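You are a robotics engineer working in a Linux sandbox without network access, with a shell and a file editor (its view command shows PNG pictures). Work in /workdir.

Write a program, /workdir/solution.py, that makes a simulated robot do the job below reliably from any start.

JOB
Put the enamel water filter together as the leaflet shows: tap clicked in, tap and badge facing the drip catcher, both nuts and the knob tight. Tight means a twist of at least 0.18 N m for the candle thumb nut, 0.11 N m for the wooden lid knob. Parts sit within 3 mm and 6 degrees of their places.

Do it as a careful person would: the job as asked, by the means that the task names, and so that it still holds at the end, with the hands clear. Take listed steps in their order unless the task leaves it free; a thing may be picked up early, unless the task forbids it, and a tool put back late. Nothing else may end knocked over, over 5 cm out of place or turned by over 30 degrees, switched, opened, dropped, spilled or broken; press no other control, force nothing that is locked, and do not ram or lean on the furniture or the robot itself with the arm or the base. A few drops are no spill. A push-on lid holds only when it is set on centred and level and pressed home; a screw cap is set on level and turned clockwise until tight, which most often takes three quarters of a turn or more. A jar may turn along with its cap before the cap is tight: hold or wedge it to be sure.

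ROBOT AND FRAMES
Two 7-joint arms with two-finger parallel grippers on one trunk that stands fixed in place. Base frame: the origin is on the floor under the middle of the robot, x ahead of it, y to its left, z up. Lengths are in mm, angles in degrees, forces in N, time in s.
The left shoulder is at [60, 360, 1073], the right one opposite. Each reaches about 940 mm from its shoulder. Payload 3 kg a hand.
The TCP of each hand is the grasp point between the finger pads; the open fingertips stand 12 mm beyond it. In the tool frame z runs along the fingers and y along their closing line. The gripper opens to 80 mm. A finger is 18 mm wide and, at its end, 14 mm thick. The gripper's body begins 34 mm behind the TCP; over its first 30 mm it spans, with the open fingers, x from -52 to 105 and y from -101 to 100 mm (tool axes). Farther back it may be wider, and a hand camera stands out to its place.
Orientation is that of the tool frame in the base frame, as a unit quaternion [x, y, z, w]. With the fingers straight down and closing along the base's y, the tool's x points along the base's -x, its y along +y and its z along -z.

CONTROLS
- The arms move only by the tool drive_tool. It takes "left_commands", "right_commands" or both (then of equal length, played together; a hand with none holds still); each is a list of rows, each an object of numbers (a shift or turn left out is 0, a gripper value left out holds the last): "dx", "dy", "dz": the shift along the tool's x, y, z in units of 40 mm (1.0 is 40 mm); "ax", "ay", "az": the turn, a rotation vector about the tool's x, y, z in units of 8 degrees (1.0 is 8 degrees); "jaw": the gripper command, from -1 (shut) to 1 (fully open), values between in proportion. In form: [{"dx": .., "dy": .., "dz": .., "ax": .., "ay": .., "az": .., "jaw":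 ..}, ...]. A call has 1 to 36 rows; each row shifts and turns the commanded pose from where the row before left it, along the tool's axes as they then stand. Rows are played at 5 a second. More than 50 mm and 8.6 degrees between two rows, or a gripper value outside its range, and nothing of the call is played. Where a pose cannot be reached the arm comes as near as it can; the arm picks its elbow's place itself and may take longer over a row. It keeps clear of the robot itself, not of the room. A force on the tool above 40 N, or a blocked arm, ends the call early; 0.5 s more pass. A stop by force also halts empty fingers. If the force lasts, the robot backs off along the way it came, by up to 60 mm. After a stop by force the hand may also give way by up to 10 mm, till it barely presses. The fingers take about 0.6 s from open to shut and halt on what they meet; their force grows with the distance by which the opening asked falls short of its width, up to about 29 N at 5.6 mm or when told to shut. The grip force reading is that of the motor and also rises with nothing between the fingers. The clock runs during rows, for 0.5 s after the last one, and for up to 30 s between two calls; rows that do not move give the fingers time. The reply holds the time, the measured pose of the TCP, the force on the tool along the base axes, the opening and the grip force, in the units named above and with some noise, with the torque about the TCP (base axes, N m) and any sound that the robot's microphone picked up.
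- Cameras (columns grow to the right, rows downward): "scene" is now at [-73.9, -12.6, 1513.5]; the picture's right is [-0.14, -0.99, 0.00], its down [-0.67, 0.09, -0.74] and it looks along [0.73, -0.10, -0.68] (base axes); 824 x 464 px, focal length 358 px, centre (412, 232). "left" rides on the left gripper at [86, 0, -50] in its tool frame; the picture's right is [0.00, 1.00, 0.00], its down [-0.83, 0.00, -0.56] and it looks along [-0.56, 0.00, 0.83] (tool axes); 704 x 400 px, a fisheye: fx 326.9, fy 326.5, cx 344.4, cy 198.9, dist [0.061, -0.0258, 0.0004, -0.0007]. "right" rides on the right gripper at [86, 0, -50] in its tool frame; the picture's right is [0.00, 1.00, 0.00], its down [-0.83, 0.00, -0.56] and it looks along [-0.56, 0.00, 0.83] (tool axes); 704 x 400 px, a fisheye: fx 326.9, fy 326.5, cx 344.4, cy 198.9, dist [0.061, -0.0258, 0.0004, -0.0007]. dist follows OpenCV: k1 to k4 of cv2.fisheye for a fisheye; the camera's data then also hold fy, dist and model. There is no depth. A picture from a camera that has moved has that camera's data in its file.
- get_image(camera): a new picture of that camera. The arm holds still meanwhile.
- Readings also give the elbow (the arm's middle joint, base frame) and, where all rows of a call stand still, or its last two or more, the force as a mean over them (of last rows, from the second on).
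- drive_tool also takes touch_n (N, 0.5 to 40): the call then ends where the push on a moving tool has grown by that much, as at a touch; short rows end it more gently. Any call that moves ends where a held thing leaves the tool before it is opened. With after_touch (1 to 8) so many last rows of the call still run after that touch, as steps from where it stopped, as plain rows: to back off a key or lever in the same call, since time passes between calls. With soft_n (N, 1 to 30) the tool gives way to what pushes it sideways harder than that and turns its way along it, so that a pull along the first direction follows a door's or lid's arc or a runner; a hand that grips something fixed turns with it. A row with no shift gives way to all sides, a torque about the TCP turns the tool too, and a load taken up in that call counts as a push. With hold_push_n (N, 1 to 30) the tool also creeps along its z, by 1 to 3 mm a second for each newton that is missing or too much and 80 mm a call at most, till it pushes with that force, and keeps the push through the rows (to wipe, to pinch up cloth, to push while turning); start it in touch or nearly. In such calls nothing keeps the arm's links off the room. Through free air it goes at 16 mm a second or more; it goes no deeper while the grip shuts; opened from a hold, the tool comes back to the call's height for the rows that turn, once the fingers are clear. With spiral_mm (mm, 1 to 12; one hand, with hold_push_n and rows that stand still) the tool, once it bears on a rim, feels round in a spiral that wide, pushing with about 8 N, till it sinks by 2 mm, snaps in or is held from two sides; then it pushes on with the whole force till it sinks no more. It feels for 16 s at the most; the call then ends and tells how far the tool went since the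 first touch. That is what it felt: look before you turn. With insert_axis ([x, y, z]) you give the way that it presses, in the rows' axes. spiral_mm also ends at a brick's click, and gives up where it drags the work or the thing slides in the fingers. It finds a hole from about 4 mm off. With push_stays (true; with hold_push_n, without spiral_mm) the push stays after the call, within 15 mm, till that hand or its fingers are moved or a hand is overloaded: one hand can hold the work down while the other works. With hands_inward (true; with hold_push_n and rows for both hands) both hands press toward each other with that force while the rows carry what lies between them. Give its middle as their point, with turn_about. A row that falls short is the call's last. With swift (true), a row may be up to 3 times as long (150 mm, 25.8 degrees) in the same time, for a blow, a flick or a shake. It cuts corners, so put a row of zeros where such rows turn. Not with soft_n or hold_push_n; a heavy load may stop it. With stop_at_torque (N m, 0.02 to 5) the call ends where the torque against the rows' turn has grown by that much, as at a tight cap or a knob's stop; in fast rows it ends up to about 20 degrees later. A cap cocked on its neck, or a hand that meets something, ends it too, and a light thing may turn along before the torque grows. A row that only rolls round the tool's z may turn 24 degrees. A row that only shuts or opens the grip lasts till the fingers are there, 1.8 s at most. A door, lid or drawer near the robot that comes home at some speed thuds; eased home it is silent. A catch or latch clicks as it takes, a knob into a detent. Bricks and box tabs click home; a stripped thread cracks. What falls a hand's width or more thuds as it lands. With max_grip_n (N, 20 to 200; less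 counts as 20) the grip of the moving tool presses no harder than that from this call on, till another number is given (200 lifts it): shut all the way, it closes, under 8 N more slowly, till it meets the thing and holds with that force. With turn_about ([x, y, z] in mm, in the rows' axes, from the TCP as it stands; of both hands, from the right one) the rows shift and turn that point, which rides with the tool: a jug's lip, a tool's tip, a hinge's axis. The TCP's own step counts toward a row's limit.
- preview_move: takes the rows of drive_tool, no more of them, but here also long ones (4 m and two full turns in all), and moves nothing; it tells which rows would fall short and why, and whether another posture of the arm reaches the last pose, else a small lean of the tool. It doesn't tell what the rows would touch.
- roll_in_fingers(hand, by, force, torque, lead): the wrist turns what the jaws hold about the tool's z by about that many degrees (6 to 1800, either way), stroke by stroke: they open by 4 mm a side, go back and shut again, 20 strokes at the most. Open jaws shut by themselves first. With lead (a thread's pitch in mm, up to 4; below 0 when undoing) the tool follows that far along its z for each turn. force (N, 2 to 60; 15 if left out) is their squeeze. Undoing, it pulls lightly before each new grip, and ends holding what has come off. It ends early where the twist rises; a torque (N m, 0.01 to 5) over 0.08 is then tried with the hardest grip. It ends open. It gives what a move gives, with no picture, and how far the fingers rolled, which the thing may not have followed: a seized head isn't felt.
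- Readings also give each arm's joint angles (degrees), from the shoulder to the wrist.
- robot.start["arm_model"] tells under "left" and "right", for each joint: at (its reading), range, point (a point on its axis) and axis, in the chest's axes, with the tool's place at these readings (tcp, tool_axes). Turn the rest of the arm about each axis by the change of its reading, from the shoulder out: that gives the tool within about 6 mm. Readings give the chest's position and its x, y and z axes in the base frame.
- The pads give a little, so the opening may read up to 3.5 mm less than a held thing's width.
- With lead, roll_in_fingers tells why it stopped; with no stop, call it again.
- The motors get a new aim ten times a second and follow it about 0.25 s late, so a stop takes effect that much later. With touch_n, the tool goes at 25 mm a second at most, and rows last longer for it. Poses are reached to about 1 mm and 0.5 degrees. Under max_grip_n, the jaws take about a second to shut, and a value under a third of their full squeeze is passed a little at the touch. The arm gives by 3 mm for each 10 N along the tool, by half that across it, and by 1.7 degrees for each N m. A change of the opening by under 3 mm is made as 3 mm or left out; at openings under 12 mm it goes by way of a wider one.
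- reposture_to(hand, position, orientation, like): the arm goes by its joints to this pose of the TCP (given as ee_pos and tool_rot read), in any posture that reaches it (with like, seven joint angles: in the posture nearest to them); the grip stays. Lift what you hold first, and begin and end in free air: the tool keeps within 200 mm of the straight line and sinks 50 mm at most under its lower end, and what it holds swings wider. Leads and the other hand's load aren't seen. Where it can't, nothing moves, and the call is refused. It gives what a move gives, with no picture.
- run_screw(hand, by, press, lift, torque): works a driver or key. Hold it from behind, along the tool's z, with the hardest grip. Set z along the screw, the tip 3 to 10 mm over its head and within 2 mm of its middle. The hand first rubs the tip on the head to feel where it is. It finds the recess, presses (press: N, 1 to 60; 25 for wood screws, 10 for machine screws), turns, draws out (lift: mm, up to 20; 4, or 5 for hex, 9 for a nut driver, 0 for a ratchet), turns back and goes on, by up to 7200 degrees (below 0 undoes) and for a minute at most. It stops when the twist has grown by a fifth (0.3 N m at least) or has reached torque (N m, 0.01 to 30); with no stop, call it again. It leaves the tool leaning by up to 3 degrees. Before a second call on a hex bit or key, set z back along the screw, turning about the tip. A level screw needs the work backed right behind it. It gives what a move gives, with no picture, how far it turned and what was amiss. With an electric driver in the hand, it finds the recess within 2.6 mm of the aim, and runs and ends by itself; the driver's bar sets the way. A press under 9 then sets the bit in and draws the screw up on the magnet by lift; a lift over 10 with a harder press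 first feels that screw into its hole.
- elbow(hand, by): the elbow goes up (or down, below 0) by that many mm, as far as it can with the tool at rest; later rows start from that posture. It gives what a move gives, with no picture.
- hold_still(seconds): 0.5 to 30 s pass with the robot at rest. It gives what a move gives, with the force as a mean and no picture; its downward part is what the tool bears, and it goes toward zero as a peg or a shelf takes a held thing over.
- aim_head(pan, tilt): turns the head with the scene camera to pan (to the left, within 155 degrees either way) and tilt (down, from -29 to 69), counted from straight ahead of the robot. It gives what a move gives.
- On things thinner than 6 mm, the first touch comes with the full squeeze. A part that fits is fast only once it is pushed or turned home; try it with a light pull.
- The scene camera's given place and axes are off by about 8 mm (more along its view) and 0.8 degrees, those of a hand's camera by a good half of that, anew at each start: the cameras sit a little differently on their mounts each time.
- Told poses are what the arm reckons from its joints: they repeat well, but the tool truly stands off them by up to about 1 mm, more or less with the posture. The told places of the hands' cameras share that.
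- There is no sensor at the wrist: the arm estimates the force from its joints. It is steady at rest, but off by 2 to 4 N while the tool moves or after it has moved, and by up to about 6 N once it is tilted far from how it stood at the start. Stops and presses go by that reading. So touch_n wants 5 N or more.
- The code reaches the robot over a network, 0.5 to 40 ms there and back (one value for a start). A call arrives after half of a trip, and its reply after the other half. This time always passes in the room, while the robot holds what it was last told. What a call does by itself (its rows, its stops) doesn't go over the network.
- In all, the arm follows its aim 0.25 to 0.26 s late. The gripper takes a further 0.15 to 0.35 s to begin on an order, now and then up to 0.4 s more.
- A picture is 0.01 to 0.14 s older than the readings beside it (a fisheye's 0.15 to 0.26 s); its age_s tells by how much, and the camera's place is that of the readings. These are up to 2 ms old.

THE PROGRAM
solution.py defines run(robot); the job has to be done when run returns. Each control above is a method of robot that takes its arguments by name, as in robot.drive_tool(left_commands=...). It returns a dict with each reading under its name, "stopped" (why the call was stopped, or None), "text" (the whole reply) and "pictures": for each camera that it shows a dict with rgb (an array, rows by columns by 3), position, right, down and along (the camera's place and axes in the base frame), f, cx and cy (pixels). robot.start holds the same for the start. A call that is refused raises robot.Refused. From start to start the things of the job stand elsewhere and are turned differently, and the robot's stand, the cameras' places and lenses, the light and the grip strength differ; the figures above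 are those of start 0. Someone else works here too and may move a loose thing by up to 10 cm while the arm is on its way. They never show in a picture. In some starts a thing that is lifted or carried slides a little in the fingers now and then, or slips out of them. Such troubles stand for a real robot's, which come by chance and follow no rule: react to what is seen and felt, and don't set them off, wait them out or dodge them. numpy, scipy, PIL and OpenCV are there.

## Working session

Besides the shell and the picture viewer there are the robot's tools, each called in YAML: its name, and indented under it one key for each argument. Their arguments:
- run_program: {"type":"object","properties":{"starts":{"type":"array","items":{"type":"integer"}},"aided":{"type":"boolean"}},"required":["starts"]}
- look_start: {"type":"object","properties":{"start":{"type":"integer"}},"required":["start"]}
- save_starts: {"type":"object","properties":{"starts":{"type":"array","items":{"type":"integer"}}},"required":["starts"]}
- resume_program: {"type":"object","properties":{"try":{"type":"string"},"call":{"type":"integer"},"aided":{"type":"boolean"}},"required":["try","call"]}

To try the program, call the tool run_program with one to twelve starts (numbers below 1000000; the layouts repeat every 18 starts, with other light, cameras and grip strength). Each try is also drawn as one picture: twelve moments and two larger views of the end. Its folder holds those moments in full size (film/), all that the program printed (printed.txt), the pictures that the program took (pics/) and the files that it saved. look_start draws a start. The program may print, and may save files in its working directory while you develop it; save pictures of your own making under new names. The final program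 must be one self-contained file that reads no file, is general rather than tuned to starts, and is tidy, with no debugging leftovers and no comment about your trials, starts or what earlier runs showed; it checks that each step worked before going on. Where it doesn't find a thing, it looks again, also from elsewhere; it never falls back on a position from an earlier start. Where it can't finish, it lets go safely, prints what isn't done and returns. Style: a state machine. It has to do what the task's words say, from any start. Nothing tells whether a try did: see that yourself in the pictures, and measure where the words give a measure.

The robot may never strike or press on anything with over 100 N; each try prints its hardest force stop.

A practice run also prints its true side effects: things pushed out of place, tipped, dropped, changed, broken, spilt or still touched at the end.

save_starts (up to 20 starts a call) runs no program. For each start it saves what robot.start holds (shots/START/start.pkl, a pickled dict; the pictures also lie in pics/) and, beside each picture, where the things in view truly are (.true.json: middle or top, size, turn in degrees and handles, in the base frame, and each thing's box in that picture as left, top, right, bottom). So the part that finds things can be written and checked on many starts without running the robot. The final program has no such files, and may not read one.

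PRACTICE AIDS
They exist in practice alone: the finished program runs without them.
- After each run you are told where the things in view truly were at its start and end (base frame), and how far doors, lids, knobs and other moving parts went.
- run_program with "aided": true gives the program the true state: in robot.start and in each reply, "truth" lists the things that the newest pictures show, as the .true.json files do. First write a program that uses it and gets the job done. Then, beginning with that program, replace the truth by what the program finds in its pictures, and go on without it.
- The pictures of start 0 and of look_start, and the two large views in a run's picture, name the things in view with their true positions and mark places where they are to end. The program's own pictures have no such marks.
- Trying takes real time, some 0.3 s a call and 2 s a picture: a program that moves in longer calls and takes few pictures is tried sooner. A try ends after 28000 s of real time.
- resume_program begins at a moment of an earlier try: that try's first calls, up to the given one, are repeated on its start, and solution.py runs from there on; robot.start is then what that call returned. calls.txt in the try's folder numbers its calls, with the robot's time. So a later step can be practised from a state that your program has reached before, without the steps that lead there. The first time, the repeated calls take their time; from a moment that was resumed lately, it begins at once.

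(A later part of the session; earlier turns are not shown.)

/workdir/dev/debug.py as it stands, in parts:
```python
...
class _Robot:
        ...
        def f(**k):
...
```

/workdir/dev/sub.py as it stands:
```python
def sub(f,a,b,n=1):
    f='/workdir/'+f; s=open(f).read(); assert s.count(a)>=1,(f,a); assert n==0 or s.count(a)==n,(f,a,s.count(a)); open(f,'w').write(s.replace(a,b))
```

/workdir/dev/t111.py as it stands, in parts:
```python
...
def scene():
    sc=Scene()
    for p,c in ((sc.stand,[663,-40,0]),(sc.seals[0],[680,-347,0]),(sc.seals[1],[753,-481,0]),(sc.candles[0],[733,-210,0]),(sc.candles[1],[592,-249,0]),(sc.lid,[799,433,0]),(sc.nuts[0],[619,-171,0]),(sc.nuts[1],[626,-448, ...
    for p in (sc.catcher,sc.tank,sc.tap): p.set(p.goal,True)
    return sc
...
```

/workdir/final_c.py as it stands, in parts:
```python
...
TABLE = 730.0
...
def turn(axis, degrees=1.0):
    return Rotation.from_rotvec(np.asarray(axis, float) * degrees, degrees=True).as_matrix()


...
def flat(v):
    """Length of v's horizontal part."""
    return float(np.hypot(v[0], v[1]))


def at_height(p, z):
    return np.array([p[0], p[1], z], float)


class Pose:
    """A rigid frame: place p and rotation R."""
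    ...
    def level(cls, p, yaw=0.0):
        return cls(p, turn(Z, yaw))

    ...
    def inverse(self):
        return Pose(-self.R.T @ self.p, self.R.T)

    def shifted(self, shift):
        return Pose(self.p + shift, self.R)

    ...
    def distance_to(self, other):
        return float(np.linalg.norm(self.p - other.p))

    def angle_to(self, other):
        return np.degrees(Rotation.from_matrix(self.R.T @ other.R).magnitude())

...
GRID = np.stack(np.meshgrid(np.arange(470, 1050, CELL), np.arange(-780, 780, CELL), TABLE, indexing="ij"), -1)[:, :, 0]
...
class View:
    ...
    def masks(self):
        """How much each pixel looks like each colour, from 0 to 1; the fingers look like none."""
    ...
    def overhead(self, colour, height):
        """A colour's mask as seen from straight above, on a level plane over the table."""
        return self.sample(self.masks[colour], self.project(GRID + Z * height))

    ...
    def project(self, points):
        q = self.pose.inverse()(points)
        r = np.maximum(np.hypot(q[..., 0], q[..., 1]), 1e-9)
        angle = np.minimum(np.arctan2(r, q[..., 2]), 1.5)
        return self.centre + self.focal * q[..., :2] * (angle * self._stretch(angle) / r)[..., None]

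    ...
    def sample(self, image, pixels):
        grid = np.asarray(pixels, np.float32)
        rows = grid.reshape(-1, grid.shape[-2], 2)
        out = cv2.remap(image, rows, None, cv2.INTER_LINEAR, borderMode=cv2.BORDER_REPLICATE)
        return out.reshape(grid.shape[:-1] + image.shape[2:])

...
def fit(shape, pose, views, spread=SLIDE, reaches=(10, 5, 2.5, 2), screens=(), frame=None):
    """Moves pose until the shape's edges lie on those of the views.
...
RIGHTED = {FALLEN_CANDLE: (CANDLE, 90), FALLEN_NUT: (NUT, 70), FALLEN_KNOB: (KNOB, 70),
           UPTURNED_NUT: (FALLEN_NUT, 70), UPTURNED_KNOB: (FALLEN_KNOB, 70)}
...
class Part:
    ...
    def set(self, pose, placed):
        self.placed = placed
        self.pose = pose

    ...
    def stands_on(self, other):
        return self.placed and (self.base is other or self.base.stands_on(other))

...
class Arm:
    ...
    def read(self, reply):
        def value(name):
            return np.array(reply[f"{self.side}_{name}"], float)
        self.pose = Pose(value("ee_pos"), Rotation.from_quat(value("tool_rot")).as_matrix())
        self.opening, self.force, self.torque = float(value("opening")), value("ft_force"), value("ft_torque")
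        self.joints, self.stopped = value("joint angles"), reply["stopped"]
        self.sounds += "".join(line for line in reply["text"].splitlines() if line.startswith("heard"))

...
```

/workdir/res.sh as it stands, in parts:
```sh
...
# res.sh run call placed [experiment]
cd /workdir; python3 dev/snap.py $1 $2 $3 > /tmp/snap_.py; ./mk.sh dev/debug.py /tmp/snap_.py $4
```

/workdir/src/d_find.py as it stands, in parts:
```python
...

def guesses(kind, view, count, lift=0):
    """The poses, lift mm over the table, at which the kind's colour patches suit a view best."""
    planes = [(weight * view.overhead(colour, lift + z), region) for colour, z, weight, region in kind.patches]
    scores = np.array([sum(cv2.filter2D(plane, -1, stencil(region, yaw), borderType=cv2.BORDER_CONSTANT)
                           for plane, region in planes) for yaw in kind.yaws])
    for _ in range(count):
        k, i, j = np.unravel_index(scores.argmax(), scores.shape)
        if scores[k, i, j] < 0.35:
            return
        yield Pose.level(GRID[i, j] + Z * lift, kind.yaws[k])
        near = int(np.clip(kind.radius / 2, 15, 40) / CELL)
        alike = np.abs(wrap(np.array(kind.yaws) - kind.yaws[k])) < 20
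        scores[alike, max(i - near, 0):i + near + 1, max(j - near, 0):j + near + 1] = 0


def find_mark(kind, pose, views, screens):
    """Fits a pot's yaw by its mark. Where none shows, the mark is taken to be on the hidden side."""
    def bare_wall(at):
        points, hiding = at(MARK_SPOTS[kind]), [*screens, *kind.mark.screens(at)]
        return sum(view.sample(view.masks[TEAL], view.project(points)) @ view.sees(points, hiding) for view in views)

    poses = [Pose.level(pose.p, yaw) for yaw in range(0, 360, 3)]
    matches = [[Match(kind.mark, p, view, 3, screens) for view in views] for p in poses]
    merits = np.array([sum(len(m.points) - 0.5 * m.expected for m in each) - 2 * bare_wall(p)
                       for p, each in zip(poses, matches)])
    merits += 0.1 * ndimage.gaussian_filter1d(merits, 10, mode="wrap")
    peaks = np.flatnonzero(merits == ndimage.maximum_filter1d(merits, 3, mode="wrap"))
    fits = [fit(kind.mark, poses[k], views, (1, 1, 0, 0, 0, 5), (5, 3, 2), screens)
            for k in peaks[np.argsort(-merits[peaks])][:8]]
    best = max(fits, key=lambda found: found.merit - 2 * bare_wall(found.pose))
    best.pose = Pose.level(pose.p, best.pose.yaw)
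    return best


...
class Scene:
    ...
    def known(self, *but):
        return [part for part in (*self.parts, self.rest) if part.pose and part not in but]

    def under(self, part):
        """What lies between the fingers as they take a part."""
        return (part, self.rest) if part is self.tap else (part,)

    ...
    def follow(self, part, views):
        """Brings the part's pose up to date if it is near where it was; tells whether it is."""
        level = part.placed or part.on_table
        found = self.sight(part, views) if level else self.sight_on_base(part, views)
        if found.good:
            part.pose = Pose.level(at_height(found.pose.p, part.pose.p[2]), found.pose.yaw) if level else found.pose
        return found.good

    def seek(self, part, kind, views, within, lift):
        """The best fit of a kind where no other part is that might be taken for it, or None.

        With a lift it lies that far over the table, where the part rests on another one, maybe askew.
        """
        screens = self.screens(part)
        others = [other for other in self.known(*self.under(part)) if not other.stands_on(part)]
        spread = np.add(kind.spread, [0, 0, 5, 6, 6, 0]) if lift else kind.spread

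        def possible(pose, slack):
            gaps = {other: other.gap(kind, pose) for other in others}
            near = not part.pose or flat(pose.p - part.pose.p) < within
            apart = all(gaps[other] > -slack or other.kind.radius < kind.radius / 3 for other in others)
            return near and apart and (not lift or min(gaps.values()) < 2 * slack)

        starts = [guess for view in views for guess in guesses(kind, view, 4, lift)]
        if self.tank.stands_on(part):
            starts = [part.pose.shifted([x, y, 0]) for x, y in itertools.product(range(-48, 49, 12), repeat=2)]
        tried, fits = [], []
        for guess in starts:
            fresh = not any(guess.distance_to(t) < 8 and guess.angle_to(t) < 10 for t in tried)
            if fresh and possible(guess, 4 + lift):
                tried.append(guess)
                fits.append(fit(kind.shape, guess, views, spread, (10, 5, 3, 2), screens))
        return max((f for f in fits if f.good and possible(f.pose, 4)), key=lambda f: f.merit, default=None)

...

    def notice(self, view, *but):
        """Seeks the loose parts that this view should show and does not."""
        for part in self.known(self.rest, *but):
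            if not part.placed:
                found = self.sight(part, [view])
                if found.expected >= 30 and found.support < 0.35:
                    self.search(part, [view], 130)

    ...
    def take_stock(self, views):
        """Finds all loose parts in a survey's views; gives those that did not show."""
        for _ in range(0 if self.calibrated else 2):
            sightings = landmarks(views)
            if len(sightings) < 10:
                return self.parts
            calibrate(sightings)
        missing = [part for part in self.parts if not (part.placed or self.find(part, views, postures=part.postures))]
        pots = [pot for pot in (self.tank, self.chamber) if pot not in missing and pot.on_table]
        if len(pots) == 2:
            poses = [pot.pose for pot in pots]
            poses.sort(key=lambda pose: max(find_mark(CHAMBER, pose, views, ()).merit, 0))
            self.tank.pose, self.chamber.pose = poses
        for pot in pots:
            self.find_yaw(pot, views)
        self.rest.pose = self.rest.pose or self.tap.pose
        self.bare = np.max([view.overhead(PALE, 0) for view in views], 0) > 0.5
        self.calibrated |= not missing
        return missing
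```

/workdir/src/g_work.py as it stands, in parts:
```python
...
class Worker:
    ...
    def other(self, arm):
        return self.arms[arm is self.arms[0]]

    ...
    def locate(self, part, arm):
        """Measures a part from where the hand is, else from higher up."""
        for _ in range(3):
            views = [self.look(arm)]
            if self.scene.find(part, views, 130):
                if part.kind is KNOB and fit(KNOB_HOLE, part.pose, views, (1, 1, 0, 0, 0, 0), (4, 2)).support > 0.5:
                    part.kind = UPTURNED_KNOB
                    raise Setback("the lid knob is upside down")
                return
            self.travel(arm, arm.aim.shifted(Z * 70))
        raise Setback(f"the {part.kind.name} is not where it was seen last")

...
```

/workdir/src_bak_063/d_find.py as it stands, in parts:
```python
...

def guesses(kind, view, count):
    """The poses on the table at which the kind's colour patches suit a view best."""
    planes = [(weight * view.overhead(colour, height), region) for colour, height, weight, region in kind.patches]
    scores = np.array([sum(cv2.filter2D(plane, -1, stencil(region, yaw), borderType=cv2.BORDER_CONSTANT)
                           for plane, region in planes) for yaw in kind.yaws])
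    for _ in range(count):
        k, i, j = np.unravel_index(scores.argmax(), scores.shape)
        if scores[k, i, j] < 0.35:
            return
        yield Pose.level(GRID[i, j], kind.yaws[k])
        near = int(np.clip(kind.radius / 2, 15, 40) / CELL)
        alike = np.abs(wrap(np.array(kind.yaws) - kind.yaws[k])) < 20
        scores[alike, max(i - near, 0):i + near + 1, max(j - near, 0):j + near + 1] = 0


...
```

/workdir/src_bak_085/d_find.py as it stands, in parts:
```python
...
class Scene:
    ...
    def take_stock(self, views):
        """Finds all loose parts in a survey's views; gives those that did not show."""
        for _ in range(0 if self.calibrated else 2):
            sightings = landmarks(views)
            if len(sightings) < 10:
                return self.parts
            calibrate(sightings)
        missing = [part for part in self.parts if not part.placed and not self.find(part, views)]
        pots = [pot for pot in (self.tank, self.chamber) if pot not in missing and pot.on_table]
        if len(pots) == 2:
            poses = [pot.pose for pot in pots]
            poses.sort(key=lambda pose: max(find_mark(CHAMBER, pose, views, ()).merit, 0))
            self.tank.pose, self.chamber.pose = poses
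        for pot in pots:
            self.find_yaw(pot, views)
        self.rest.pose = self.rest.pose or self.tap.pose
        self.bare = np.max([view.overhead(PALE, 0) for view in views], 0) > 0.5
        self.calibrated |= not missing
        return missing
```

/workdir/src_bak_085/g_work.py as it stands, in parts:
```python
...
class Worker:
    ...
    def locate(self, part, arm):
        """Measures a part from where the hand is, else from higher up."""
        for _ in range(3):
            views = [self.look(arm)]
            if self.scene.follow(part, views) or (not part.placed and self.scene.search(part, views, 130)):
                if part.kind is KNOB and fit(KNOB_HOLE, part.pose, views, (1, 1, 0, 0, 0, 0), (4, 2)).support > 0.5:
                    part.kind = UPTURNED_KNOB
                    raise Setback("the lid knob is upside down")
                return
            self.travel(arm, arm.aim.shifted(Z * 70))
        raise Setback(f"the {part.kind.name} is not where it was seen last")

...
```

```bash
cd /workdir && cp -r src src_bak_090 && python3 - <<'E'
import sys
sys.path.insert(0,'/workdir/dev')
from sub import sub
sub('src/d_find.py','''def guesses(kind, view, count, lift=0):
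    """The poses, lift mm over the table, at which the kind's colour patches suit a view best."""
    planes = [(weight * view.overhead(colour, lift + z), region) for colour, z, weight, region in kind.patches]
''','''def guesses(kind, view, count):
    """The poses on the table at which the kind's colour patches suit a view best."""
    planes = [(weight * view.overhead(colour, z), region) for colour, z, weight, region in kind.patches]
''')
sub('src/d_find.py','yield Pose.level(GRID[i, j] + Z * lift, kind.yaws[k])','yield Pose.level(GRID[i, j], kind.yaws[k])')
sub('src/d_find.py','''def find_mark(kind''','''def stray_guesses(kind, views, around):
    """Poses near a point, at any height and tilt, at which the kind's colour patches suit all views best.

    A swarm of poses gathers round the best one in each of ever fewer cells, as the colours' edges get sharper.
    """
    random, pivot = np.random.default_rng(0), Z * kind.patches[0][1]
    spots = random.uniform(-110, 110, (100000, 3)) * (X + Y)
    patches = [(weight, spots[region(*spots.T[:2])][:30] + Z * z - pivot,
                [ndimage.distance_transform_edt(view.masks[colour] < 0.5).astype(np.float32) for view in views])
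               for colour, z, weight, region in kind.patches]
    spread = np.array([150, 150, 170, 40, 40, 0 if kind.round else 180])
    swarm = np.r_[at_height(around, TABLE + 160) + pivot, 0 * Z] + spread * random.uniform(-1, 1, (12000, 6))
    for blur, count in zip(np.geomspace(16, 2, 12), np.geomspace(200, 8, 12).astype(int)):
        turns = turn(swarm[:, 3:] * (X + Y)) @ turn(swarm[:, 3:] * Z)
        scores = -np.linalg.norm(swarm[:, 3:5], axis=1) / 100
        for weight, points, distances in patches:
            points = swarm[:, None, :3] + points @ turns.transpose(0, 2, 1)
            for view, distance in zip(views, distances):
                scores += weight * np.exp(-view.sample(distance, view.project(points)) / blur ** (weight > 0)).mean(1)
        swarm = swarm[np.argsort(-scores)]
        best = swarm[np.sort(np.unique(swarm[:, :3] // 30, axis=0, return_index=True)[1])[:count]]
        swarm = np.repeat(best, 2000 // count, 0)
        swarm = np.vstack([best, swarm + random.normal(0, 0.6 * blur, swarm.shape) * (spread > 0)])
    return [Pose(each[:3], turn(each[3:] * (X + Y))) @ Pose.level(-pivot, each[5]) for each in best]


def find_mark(kind''')
a=open('src/d_find.py').read()
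i,j=a.index('    def seek(self'),a.index('    def notice(self')
a=a[:i]+'''    def seek(self, part, kind, views, within, stray):
        """The best fit of a kind where no part but this one is, or None.

        A stray part does not lie flat on the table, but rests on another one.
        """
        screens = self.screens(part)
        others = [other for other in self.known(*self.under(part)) if not other.stands_on(part)]
        spread = np.add(kind.spread, [0, 0, 5, 6, 6, 0]) if stray else kind.spread

        def possible(pose):
            gap = min((other.gap(kind, pose) for other in others), default=np.inf)
            if stray:
                return gap < 12 and all(other.pose.distance_to(pose) > 9 for other in others)
            return gap > -4 and (not part.pose or flat(pose.p - part.pose.p) < within)

        if stray:
            starts = stray_guesses(kind, views, part.pose.p)
        elif self.tank.stands_on(part):
            starts = [part.pose.shifted([x, y, 0]) for x, y in itertools.product(range(-48, 49, 12), repeat=2)]
        else:
            starts = [guess for view in views for guess in guesses(kind, view, 4)]
        tried, fits = [], []
        for guess in starts:
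            if not any(guess.distance_to(t) < 8 and guess.angle_to(t) < 10 for t in tried) and possible(guess):
                tried.append(guess)
                fits.append(fit(kind.shape, guess, views, spread, (10, 5, 3, 2), screens))
        return max((f for f in fits if f.good and possible(f.pose)), key=lambda f: f.merit, default=None)

    def search(self, part, views, within=np.inf, postures=(), stray=False):
        """Seeks a part as it lay or in one of the postures; tells whether it was found.

        A round part keeps its yaw, and one that has tipped over is taken to have fallen away from its foot.
        """
        fits = {kind: self.seek(part, kind, views, within, stray) for kind in postures or [part.kind]}
        fits = {kind: found for kind, found in fits.items() if found}
        if not fits:
            return False
        kind = max(fits, key=lambda each: fits[each].hits - 0.75 * fits[each].expected)
        pose, spin = fits[kind].pose, 0
        if part.pose and kind.round:
            spin = part.pose.yaw - pose.yaw
        elif kind in RIGHTED:
            spin = 180 * (pose.inverse()(part.pose(-X * 300 * (kind is part.kind)))[0] > 0)
        part.kind = kind
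        part.set(pose @ Pose.level(0 * Z, spin), False)
        return True

    def find(self, part, views):
        """Seeks a loose part where it was, then anywhere on the table, then where it may have fallen."""
        if not part.pose:
            return self.search(part, views)
        return (self.follow(part, views) or self.search(part, views, postures=part.postures)
                or bool(part.source) and self.search(part, views, postures=part.postures, stray=True))

'''+a[j:]
open('src/d_find.py','w').write(a)
sub('src/d_find.py','''        missing = [part for part in self.parts if not (part.placed or self.find(part, views, postures=part.postures))]
''','''        missing = [part for part in self.parts if not part.placed and not self.find(part, views)]
''')
sub('src/g_work.py','''            if self.scene.find(part, views, 130):
''','''            if self.scene.follow(part, views) or (not part.placed and self.scene.search(part, views, 130)):
''')
sub('dev/debug.py',"a[1:2]","'stray' if k.get('stray') else ''")
E
grep -H "search .* True .*\( 7 \| 14 \|(7,)\|(14,)\)" runs/0[5-9]*/log.txt | cut -c1-160
```

```text
runs/081_start4007/log.txt: 247  438     search drip catcher True  14 [560.  -57.3 751.4] tilt 0.6 err [ 0.  -0.2  0.4] yaw 179.9
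runs/081_start4010/log.txt: 148  244     search drip catcher True  7 [548.2 -18.2 746.2] tilt 7.0 err [ 0.5  0.5 -4.9] yaw -179.7
runs/081_start4010/log.txt: 208  343     search drip catcher True  14 [558.  -56.7 750.8] tilt 0.4 err [ 0.   0.3 -0.2] yaw 179.7
runs/082_start4007/log.txt: 281  476     search drip catcher True  14 [557.9 -73.5 751.2] tilt 0.1 err [-0.   0.5  0.2] yaw 179.6
runs/082_start4010/log.txt: 234  390     search drip catcher True  7 [555.2 -54.6 750.1] tilt 1.7 err [-0.5 -0.4 -0.9] yaw 179.6
runs/087_start5007/log.txt:  60  442     search top chamber True  7 [ 839.1 -262.8  737.1] tilt 4.1 err [0.7 0.5 1. ] yaw 0.1 tilt 4
runs/090_start7002/log.txt: 145  256     search drip catcher True  (7,) [545.3 -22.7 746.3] tilt 1.1 err [ 0.5  1.4 -3.7] yaw -179.2 tilt 9
runs/090_start7003/log.txt: 369  608     search top chamber True  (7,) [ 611.6 -351.1  739.5] tilt 6.6 err [ 0.6 -0.5  1.1] yaw 1.2 tilt 6
runs/090_start7008/log.txt:  77  142     search lid knob True  (7,) [ 563.8 -195.8  735.8] tilt 21.1 err [-0.2 -0.2  0.1] tilt 23
runs/090_start7009/log.txt: 471  770     search filter candle True  (7,) [540.2 108.2 743.7] tilt 0.4 err [ 0.3 -0.1 -0.3]
```

```bash
cd /workdir && ls && wc -l src/*.py && diff -r src src_bak_090 | head -300
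```

```text
__pycache__
an.sh
dev
final_a.py
final_b.py
final_c.py
lay.py
lg.sh
mk.sh
pics
res.sh
runs
shots
solution.py
src
src_bak_047
src_bak_051
src_bak_056
src_bak_061
src_bak_063
src_bak_069
src_bak_074
src_bak_078
src_bak_085
src_bak_090
start0
   107 src/a_geom.py
   317 src/b_view.py
   339 src/c_parts.py
   293 src/d_find.py
   169 src/e_arm.py
   208 src/f_plan.py
   308 src/g_work.py
   477 src/h_job.py
  2218 total
diff -r src/d_find.py src_bak_090/d_find.py
18,20c18,20
< def guesses(kind, view, count):
<     """The poses on the table at which the kind's colour patches suit a view best."""
<     planes = [(weight * view.overhead(colour, z), region) for colour, z, weight, region in kind.patches]
---
> def guesses(kind, view, count, lift=0):
>     """The poses, lift mm over the table, at which the kind's colour patches suit a view best."""
>     planes = [(weight * view.overhead(colour, lift + z), region) for colour, z, weight, region in kind.patches]
27c27
<         yield Pose.level(GRID[i, j], kind.yaws[k])
---
>         yield Pose.level(GRID[i, j] + Z * lift, kind.yaws[k])
33,58d32
< def stray_guesses(kind, views, around):
<     """Poses near a point, at any height and tilt, at which the kind's colour patches suit all views best.
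< 
<     A swarm of poses gathers round the best one in each of ever fewer cells, as the colours' edges get sharper.
<     """
<     random, pivot = np.random.default_rng(0), Z * kind.patches[0][1]
<     spots = random.uniform(-110, 110, (100000, 3)) * (X + Y)
<     patches = [(weight, spots[region(*spots.T[:2])][:30] + Z * z - pivot,
<                 [ndimage.distance_transform_edt(view.masks[colour] < 0.5).astype(np.float32) for view in views])
<                for colour, z, weight, region in kind.patches]
<     spread = np.array([150, 150, 170, 40, 40, 0 if kind.round else 180])
<     swarm = np.r_[at_height(around, TABLE + 160) + pivot, 0 * Z] + spread * random.uniform(-1, 1, (12000, 6))
<     for blur, count in zip(np.geomspace(16, 2, 12), np.geomspace(200, 8, 12).astype(int)):
<         turns = turn(swarm[:, 3:] * (X + Y)) @ turn(swarm[:, 3:] * Z)
<         scores = -np.linalg.norm(swarm[:, 3:5], axis=1) / 100
<         for weight, points, distances in patches:
<             points = swarm[:, None, :3] + points @ turns.transpose(0, 2, 1)
<             for view, distance in zip(views, distances):
<                 scores += weight * np.exp(-view.sample(distance, view.project(points)) / blur ** (weight > 0)).mean(1)
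<         swarm = swarm[np.argsort(-scores)]
<         best = swarm[np.sort(np.unique(swarm[:, :3] // 30, axis=0, return_index=True)[1])[:count]]
<         swarm = np.repeat(best, 2000 // count, 0)
<         swarm = np.vstack([best, swarm + random.normal(0, 0.6 * blur, swarm.shape) * (spread > 0)])
<     return [Pose(each[:3], turn(each[3:] * (X + Y))) @ Pose.level(-pivot, each[5]) for each in best]
< 
< 
197,198c171,172
<     def seek(self, part, kind, views, within, stray):
<         """The best fit of a kind where no part but this one is, or None.
---
>     def seek(self, part, kind, views, within, lift):
>         """The best fit of a kind where no other part is that might be taken for it, or None.
200c174
<         A stray part does not lie flat on the table, but rests on another one.
---
>         With a lift it lies that far over the table, where the part rests on another one, maybe askew.
204c178,184
<         spread = np.add(kind.spread, [0, 0, 5, 6, 6, 0]) if stray else kind.spread
---
>         spread = np.add(kind.spread, [0, 0, 5, 6, 6, 0]) if lift else kind.spread
> 
>         def possible(pose, slack):
>             gaps = {other: other.gap(kind, pose) for other in others}
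>             near = not part.pose or flat(pose.p - part.pose.p) < within
>             apart = all(gaps[other] > -slack or other.kind.radius < kind.radius / 3 for other in others)
>             return near and apart and (not lift or min(gaps.values()) < 2 * slack)
206,214c186,187
<         def possible(pose):
<             gap = min((other.gap(kind, pose) for other in others), default=np.inf)
<             if stray:
<                 return gap < 12 and all(other.pose.distance_to(pose) > 9 for other in others)
<             return gap > -4 and (not part.pose or flat(pose.p - part.pose.p) < within)
< 
<         if stray:
<             starts = stray_guesses(kind, views, part.pose.p)
<         elif self.tank.stands_on(part):
---
>         starts = [guess for view in views for guess in guesses(kind, view, 4, lift)]
>         if self.tank.stands_on(part):
216,217d188
<         else:
<             starts = [guess for view in views for guess in guesses(kind, view, 4)]
220c191,192
<             if not any(guess.distance_to(t) < 8 and guess.angle_to(t) < 10 for t in tried) and possible(guess):
---
>             fresh = not any(guess.distance_to(t) < 8 and guess.angle_to(t) < 10 for t in tried)
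>             if fresh and possible(guess, 4 + lift):
223c195
<         return max((f for f in fits if f.good and possible(f.pose)), key=lambda f: f.merit, default=None)
---
>         return max((f for f in fits if f.good and possible(f.pose, 4)), key=lambda f: f.merit, default=None)
225c197
<     def search(self, part, views, within=np.inf, postures=(), stray=False):
---
>     def search(self, part, views, within=np.inf, lift=0, postures=()):
230c202
<         fits = {kind: self.seek(part, kind, views, within, stray) for kind in postures or [part.kind]}
---
>         fits = {kind: self.seek(part, kind, views, within, lift) for kind in postures or [part.kind]}
244,245c216,217
<     def find(self, part, views):
<         """Seeks a loose part where it was, then anywhere on the table, then where it may have fallen."""
---
>     def find(self, part, views, within=np.inf, postures=()):
>         """Seeks a part where it was; a loose one then on the table, then where it may have fallen."""
248,249c220,221
<         return (self.follow(part, views) or self.search(part, views, postures=part.postures)
<                 or bool(part.source) and self.search(part, views, postures=part.postures, stray=True))
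---
>         lifts = () if part.placed else (0, 7, 14) if part.source else (0,)
>         return self.follow(part, views) or any(self.search(part, views, within, lift, postures) for lift in lifts)
282c254
<         missing = [part for part in self.parts if not part.placed and not self.find(part, views)]
---
>         missing = [part for part in self.parts if not (part.placed or self.find(part, views, postures=part.postures))]
diff -r src/g_work.py src_bak_090/g_work.py
108c108
<             if self.scene.follow(part, views) or (not part.placed and self.scene.search(part, views, 130)):
---
>             if self.scene.find(part, views, 130):
```

```bash
cd /workdir && cat src/d_find.py
```

```text
# ---------------------------------------------------------------- finding parts

ASKEW = 2.2


@functools.cache
def stencil(region, yaw):
    """A patch's region, turned by yaw, as a filter that takes the mean over it."""
    x, y = np.meshgrid(*[np.arange(-70, 71) * CELL] * 2, indexing="ij")
    c, s, _ = heading(yaw)
    inside = region(c * x + s * y, c * y - s * x)
    reach = np.abs(np.argwhere(inside) - 70).max()
    return (inside / inside.sum())[70 - reach:71 + reach, 70 - reach:71 + reach].astype(np.float32)


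def guesses(kind, view, count):
    """The poses on the table at which the kind's colour patches suit a view best."""
    planes = [(weight * view.overhead(colour, z), region) for colour, z, weight, region in kind.patches]
    scores = np.array([sum(cv2.filter2D(plane, -1, stencil(region, yaw), borderType=cv2.BORDER_CONSTANT)
                           for plane, region in planes) for yaw in kind.yaws])
    for _ in range(count):
        k, i, j = np.unravel_index(scores.argmax(), scores.shape)
        if scores[k, i, j] < 0.35:
            return
        yield Pose.level(GRID[i, j], kind.yaws[k])
        near = int(np.clip(kind.radius / 2, 15, 40) / CELL)
        alike = np.abs(wrap(np.array(kind.yaws) - kind.yaws[k])) < 20
        scores[alike, max(i - near, 0):i + near + 1, max(j - near, 0):j + near + 1] = 0


def stray_guesses(kind, views, around):
    """Poses near a point, at any height and tilt, at which the kind's colour patches suit all views best.

    A swarm of poses gathers round the best one in each of ever fewer cells, as the colours' edges get sharper.
    """
    random, pivot = np.random.default_rng(0), Z * kind.patches[0][1]
    spots = random.uniform(-110, 110, (100000, 3)) * (X + Y)
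    patches = [(weight, spots[region(*spots.T[:2])][:30] + Z * z - pivot,
                [ndimage.distance_transform_edt(view.masks[colour] < 0.5).astype(np.float32) for view in views])
               for colour, z, weight, region in kind.patches]
    spread = np.array([150, 150, 170, 40, 40, 0 if kind.round else 180])
    swarm = np.r_[at_height(around, TABLE + 160) + pivot, 0 * Z] + spread * random.uniform(-1, 1, (12000, 6))
    for blur, count in zip(np.geomspace(16, 2, 12), np.geomspace(200, 8, 12).astype(int)):
        turns = turn(swarm[:, 3:] * (X + Y)) @ turn(swarm[:, 3:] * Z)
        scores = -np.linalg.norm(swarm[:, 3:5], axis=1) / 100
        for weight, points, distances in patches:
            points = swarm[:, None, :3] + points @ turns.transpose(0, 2, 1)
            for view, distance in zip(views, distances):
                scores += weight * np.exp(-view.sample(distance, view.project(points)) / blur ** (weight > 0)).mean(1)
        swarm = swarm[np.argsort(-scores)]
        best = swarm[np.sort(np.unique(swarm[:, :3] // 30, axis=0, return_index=True)[1])[:count]]
        swarm = np.repeat(best, 2000 // count, 0)
        swarm = np.vstack([best, swarm + random.normal(0, 0.6 * blur, swarm.shape) * (spread > 0)])
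    return [Pose(each[:3], turn(each[3:] * (X + Y))) @ Pose.level(-pivot, each[5]) for each in best]


def find_mark(kind, pose, views, screens):
    """Fits a pot's yaw by its mark. Where none shows, the mark is taken to be on the hidden side."""
    def bare_wall(at):
        points, hiding = at(MARK_SPOTS[kind]), [*screens, *kind.mark.screens(at)]
        return sum(view.sample(view.masks[TEAL], view.project(points)) @ view.sees(points, hiding) for view in views)

    poses = [Pose.level(pose.p, yaw) for yaw in range(0, 360, 3)]
    matches = [[Match(kind.mark, p, view, 3, screens) for view in views] for p in poses]
    merits = np.array([sum(len(m.points) - 0.5 * m.expected for m in each) - 2 * bare_wall(p)
                       for p, each in zip(poses, matches)])
    merits += 0.1 * ndimage.gaussian_filter1d(merits, 10, mode="wrap")
    peaks = np.flatnonzero(merits == ndimage.maximum_filter1d(merits, 3, mode="wrap"))
    fits = [fit(kind.mark, poses[k], views, (1, 1, 0, 0, 0, 5), (5, 3, 2), screens)
            for k in peaks[np.argsort(-merits[peaks])][:8]]
    best = max(fits, key=lambda found: found.merit - 2 * bare_wall(found.pose))
    best.pose = Pose.level(pose.p, best.pose.yaw)
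    return best


def landmarks(views):
    """Sightings (part, view, its pose in that view alone) of the plainest parts, each seen often.

    A sighting's height is free, as the camera may be nearer or farther than it is told to be.
    """
    sightings = []
    for kind in (TANK, LID, STAND, CANDLE, SEAL, NUT, KNOB):
        seen = {}
        for view in views:
            for guess in guesses(kind, view, 3):
                found = fit(kind.shape, guess, [view], np.add(kind.spread, [0, 0, 8, 0, 0, 0]), (10, 8, 6, 4, 2))
                if found.good and found.hits >= 20:
                    foot = Pose.level(view.on_plane(view.project(found.pose.p), TABLE), found.pose.yaw)
                    part = next((p for p in seen if p.pose.distance_to(foot) < 32), None) or Part(kind)
                    part.pose = part.pose or foot
                    seen.setdefault(part, {})[view] = found.pose
        sightings += [(part, *item) for part in seen if len(seen[part]) >= 3 for item in seen[part].items()]
    return sightings


def calibrate(sightings):
    """Fits the cameras' mounts to the sightings and to the hands' own open pads.

    Each view may also be off a little by itself, as the told poses of an arm are.
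    """
    parts = list({part: None for part, _, _ in sightings})
    views = list({view: None for _, view, _ in sightings})
    lenses = list({view.lens: None for view in views})
    blocks = {item: slice(6 * k, 6 * k + 6) for k, item in enumerate(lenses + parts + views)}
    spread = np.concatenate([[8, 8, 12, 1, 1, 1]] * len(lenses) + [[0.6] * 3 + [0.04] * 3] * len(views))
    spread = np.insert(spread, 6 * len(lenses), np.concatenate([part.kind.spread for part in parts]) + 1e-4)
    origins = {part: part.pose for part in parts} | {view: view.tool for view in views}
    values = np.zeros(len(spread))
    for lens in lenses:
        values[blocks[lens]] = lens.mount

    def equations(part, match):
        view, rows = match.view, np.zeros((len(match.points), len(values)))
        pose = part.pose if part else view.tool
        rows[:, blocks[view.lens]] = -(match.slopes(pose, view.pose.p).reshape(-1, 3) @ view.pose.R).reshape(-1, 6)
        if part:
            rows[:, blocks[part]] = match.slopes(pose, pose.p)
            rows[:, blocks[view]] = -match.slopes(pose, view.tool.p)
        return np.c_[rows, match.errors(pose)]

    for reach in (None, 5, 3, 2):
        matches = [(part, Match(part.kind.shape, part.pose if reach else pose, view, reach or 2))
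                   for part, view, pose in sightings]
        matches += [(None, Match(PADS, view.tool, view, 2 * reach)) for view in views if reach]
        for scale in (reach, reach / 3, 0.5) if reach else (30, 10, 4, 2, 1):
            rows = np.vstack([equations(part, match) for part, match in matches])
            values += robust_step(rows[:, :-1], rows[:, -1], scale, values, spread)
            for lens in lenses:
                lens.mount = values[blocks[lens]].copy()
            for part in parts:
                part.pose = origins[part].nudged(values[blocks[part]])
            for view in views:
                view.tool = origins[view].nudged(values[blocks[view]])


class Scene:
    """All parts as they were last seen, and where the table is bare."""

    def __init__(self):
        self.stand, self.rest = Part(STAND), Part(REST)
        self.catcher, self.tank = Part(CATCHER, self.stand, Pose(FRAME)), Part(TANK, self.stand, Pose(SEAT))
        self.tap = Part(TAP, self.tank, Pose([-118.3, 0, 0]))
        self.chamber = Part(CHAMBER, self.tank, Pose(Z * 110))
        self.seals, self.candles = ([Part(kind, self.chamber, Pose([0, y, z])) for y in (ROD_OFFSET, -ROD_OFFSET)]
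                                    for kind, z in ((SEAL, 14), (CANDLE, 24)))
        self.nuts = [Part(NUT, candle, Pose(Z * CANDLE.height)) for candle in self.candles]
        self.lid = Part(LID, self.chamber, Pose(Z * 113))
        self.knob = Part(KNOB, self.lid, Pose(Z * 40))
        self.parts = [self.tank, self.chamber, self.stand, self.lid, *self.candles, self.knob,
                      *self.nuts, *self.seals, self.catcher, self.tap]
        self.bare, self.calibrated = np.zeros(GRID.shape[:2], bool), False

    def known(self, *but):
        return [part for part in (*self.parts, self.rest) if part.pose and part not in but]

    def under(self, part):
        """What lies between the fingers as they take a part."""
        return (part, self.rest) if part is self.tap else (part,)

    def copy(self):
        scene = Scene()
        for ours, theirs in zip((*self.parts, self.rest), (*scene.parts, scene.rest)):
            theirs.pose = ours.pose
        return scene

    def screens(self, *but):
        return [screen for part in self.known(*but) for screen in part.kind.shape.screens(part.pose)]

    def sight(self, part, views, shape=None, spread=None, start=None):
        """Fits the part near its known pose. Its height may give a little, as the camera's is unsure."""
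        spread = spread or (10, 10, 1.5, 0, 0, 0 if part.kind.round else 10)
        nearest = min(view.pose.distance_to(part.pose.shifted(Z * part.kind.height / 2)) for view in views)
        reach = float(np.clip(1800 / nearest, 6, 16))
        return fit(shape or part.kind.shape, start or part.pose, views, spread, (reach, reach / 2, 3, 2),
                   self.screens(part))

    def sight_on_base(self, part, views):
        """Fits a part that lies on its base, where it may also sit askew."""
        shape, spread = part.kind.fitted, (3, 3, 2, 2, 2, 0 if part.kind.round else 3)
        fits = [self.sight(part, views, shape, spread)]
        if not fits[0].good or fits[0].pose.tilt > ASKEW:
            level = Pose.level(at_height(part.pose.p, part.goal.p[2]), part.pose.yaw)
            starts = [level.nudged(np.r_[3 * Z, tilt * heading(side)]) for tilt in (3, 6) for side in range(0, 360, 30)]
            fits += [self.sight(part, views, shape, spread, start) for start in (level, *starts)]
        return max(fits, key=lambda found: found.merit)

    def follow(self, part, views):
        """Brings the part's pose up to date if it is near where it was; tells whether it is."""
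        level = part.placed or part.on_table
        found = self.sight(part, views) if level else self.sight_on_base(part, views)
        if found.good:
            part.pose = Pose.level(at_height(found.pose.p, part.pose.p[2]), found.pose.yaw) if level else found.pose
        return found.good

    def seek(self, part, kind, views, within, stray):
        """The best fit of a kind where no part but this one is, or None.

        A stray part does not lie flat on the table, but rests on another one.
        """
        screens = self.screens(part)
        others = [other for other in self.known(*self.under(part)) if not other.stands_on(part)]
        spread = np.add(kind.spread, [0, 0, 5, 6, 6, 0]) if stray else kind.spread

        def possible(pose):
            gap = min((other.gap(kind, pose) for other in others), default=np.inf)
            if stray:
                return gap < 12 and all(other.pose.distance_to(pose) > 9 for other in others)
            return gap > -4 and (not part.pose or flat(pose.p - part.pose.p) < within)

        if stray:
            starts = stray_guesses(kind, views, part.pose.p)
        elif self.tank.stands_on(part):
            starts = [part.pose.shifted([x, y, 0]) for x, y in itertools.product(range(-48, 49, 12), repeat=2)]
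        else:
            starts = [guess for view in views for guess in guesses(kind, view, 4)]
        tried, fits = [], []
        for guess in starts:
            if not any(guess.distance_to(t) < 8 and guess.angle_to(t) < 10 for t in tried) and possible(guess):
                tried.append(guess)
                fits.append(fit(kind.shape, guess, views, spread, (10, 5, 3, 2), screens))
        return max((f for f in fits if f.good and possible(f.pose)), key=lambda f: f.merit, default=None)

    def search(self, part, views, within=np.inf, postures=(), stray=False):
        """Seeks a part as it lay or in one of the postures; tells whether it was found.

        A round part keeps its yaw, and one that has tipped over is taken to have fallen away from its foot.
        """
        fits = {kind: self.seek(part, kind, views, within, stray) for kind in postures or [part.kind]}
        fits = {kind: found for kind, found in fits.items() if found}
        if not fits:
            return False
        kind = max(fits, key=lambda each: fits[each].hits - 0.75 * fits[each].expected)
        pose, spin = fits[kind].pose, 0
        if part.pose and kind.round:
            spin = part.pose.yaw - pose.yaw
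        elif kind in RIGHTED:
            spin = 180 * (pose.inverse()(part.pose(-X * 300 * (kind is part.kind)))[0] > 0)
        part.kind = kind
        part.set(pose @ Pose.level(0 * Z, spin), False)
        return True

    def find(self, part, views):
        """Seeks a loose part where it was, then anywhere on the table, then where it may have fallen."""
        if not part.pose:
            return self.search(part, views)
        return (self.follow(part, views) or self.search(part, views, postures=part.postures)
                or bool(part.source) and self.search(part, views, postures=part.postures, stray=True))

    def notice(self, view, *but):
        """Seeks the loose parts that this view should show and does not."""
        for part in self.known(self.rest, *but):
            if not part.placed:
                found = self.sight(part, [view])
                if found.expected >= 30 and found.support < 0.35:
                    self.search(part, [view], 130)

    def find_yaw(self, pot, views):
        """Sets a pot's yaw by its mark; tells whether the mark showed."""
        found = find_mark(pot.kind, pot.pose, views, self.screens(pot))
        pot.pose = found.pose
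        return found.hits >= 20 and found.support > 0.5

    def follow_turn(self, pot, part, shape, views):
        """Brings a pot's yaw up to date by a shape on a part that turns with it; tells whether that showed."""
        axis, screens = Pose(pot.pose.p), self.screens(part)
        best = max((fit(shape, part.pose.nudged(np.r_[0 * Z, yaw * Z], axis), views, (1, 1, 1.5, 0, 0, 2),
                        (5, 3, 2), screens, axis) for yaw in range(-30, 31, 2)), key=lambda found: found.merit)
        shown = best.hits >= 20 and best.support > 0.45
        if shown:
            pot.pose = Pose.level(pot.pose.p, pot.pose.yaw + best.pose.yaw - part.pose.yaw)
        return shown

    def take_stock(self, views):
        """Finds all loose parts in a survey's views; gives those that did not show."""
        for _ in range(0 if self.calibrated else 2):
            sightings = landmarks(views)
            if len(sightings) < 10:
                return self.parts
            calibrate(sightings)
        missing = [part for part in self.parts if not part.placed and not self.find(part, views)]
        pots = [pot for pot in (self.tank, self.chamber) if pot not in missing and pot.on_table]
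        if len(pots) == 2:
            poses = [pot.pose for pot in pots]
            poses.sort(key=lambda pose: max(find_mark(CHAMBER, pose, views, ()).merit, 0))
            self.tank.pose, self.chamber.pose = poses
        for pot in pots:
            self.find_yaw(pot, views)
        self.rest.pose = self.rest.pose or self.tap.pose
        self.bare = np.max([view.overhead(PALE, 0) for view in views], 0) > 0.5
        self.calibrated |= not missing
        return missing
```

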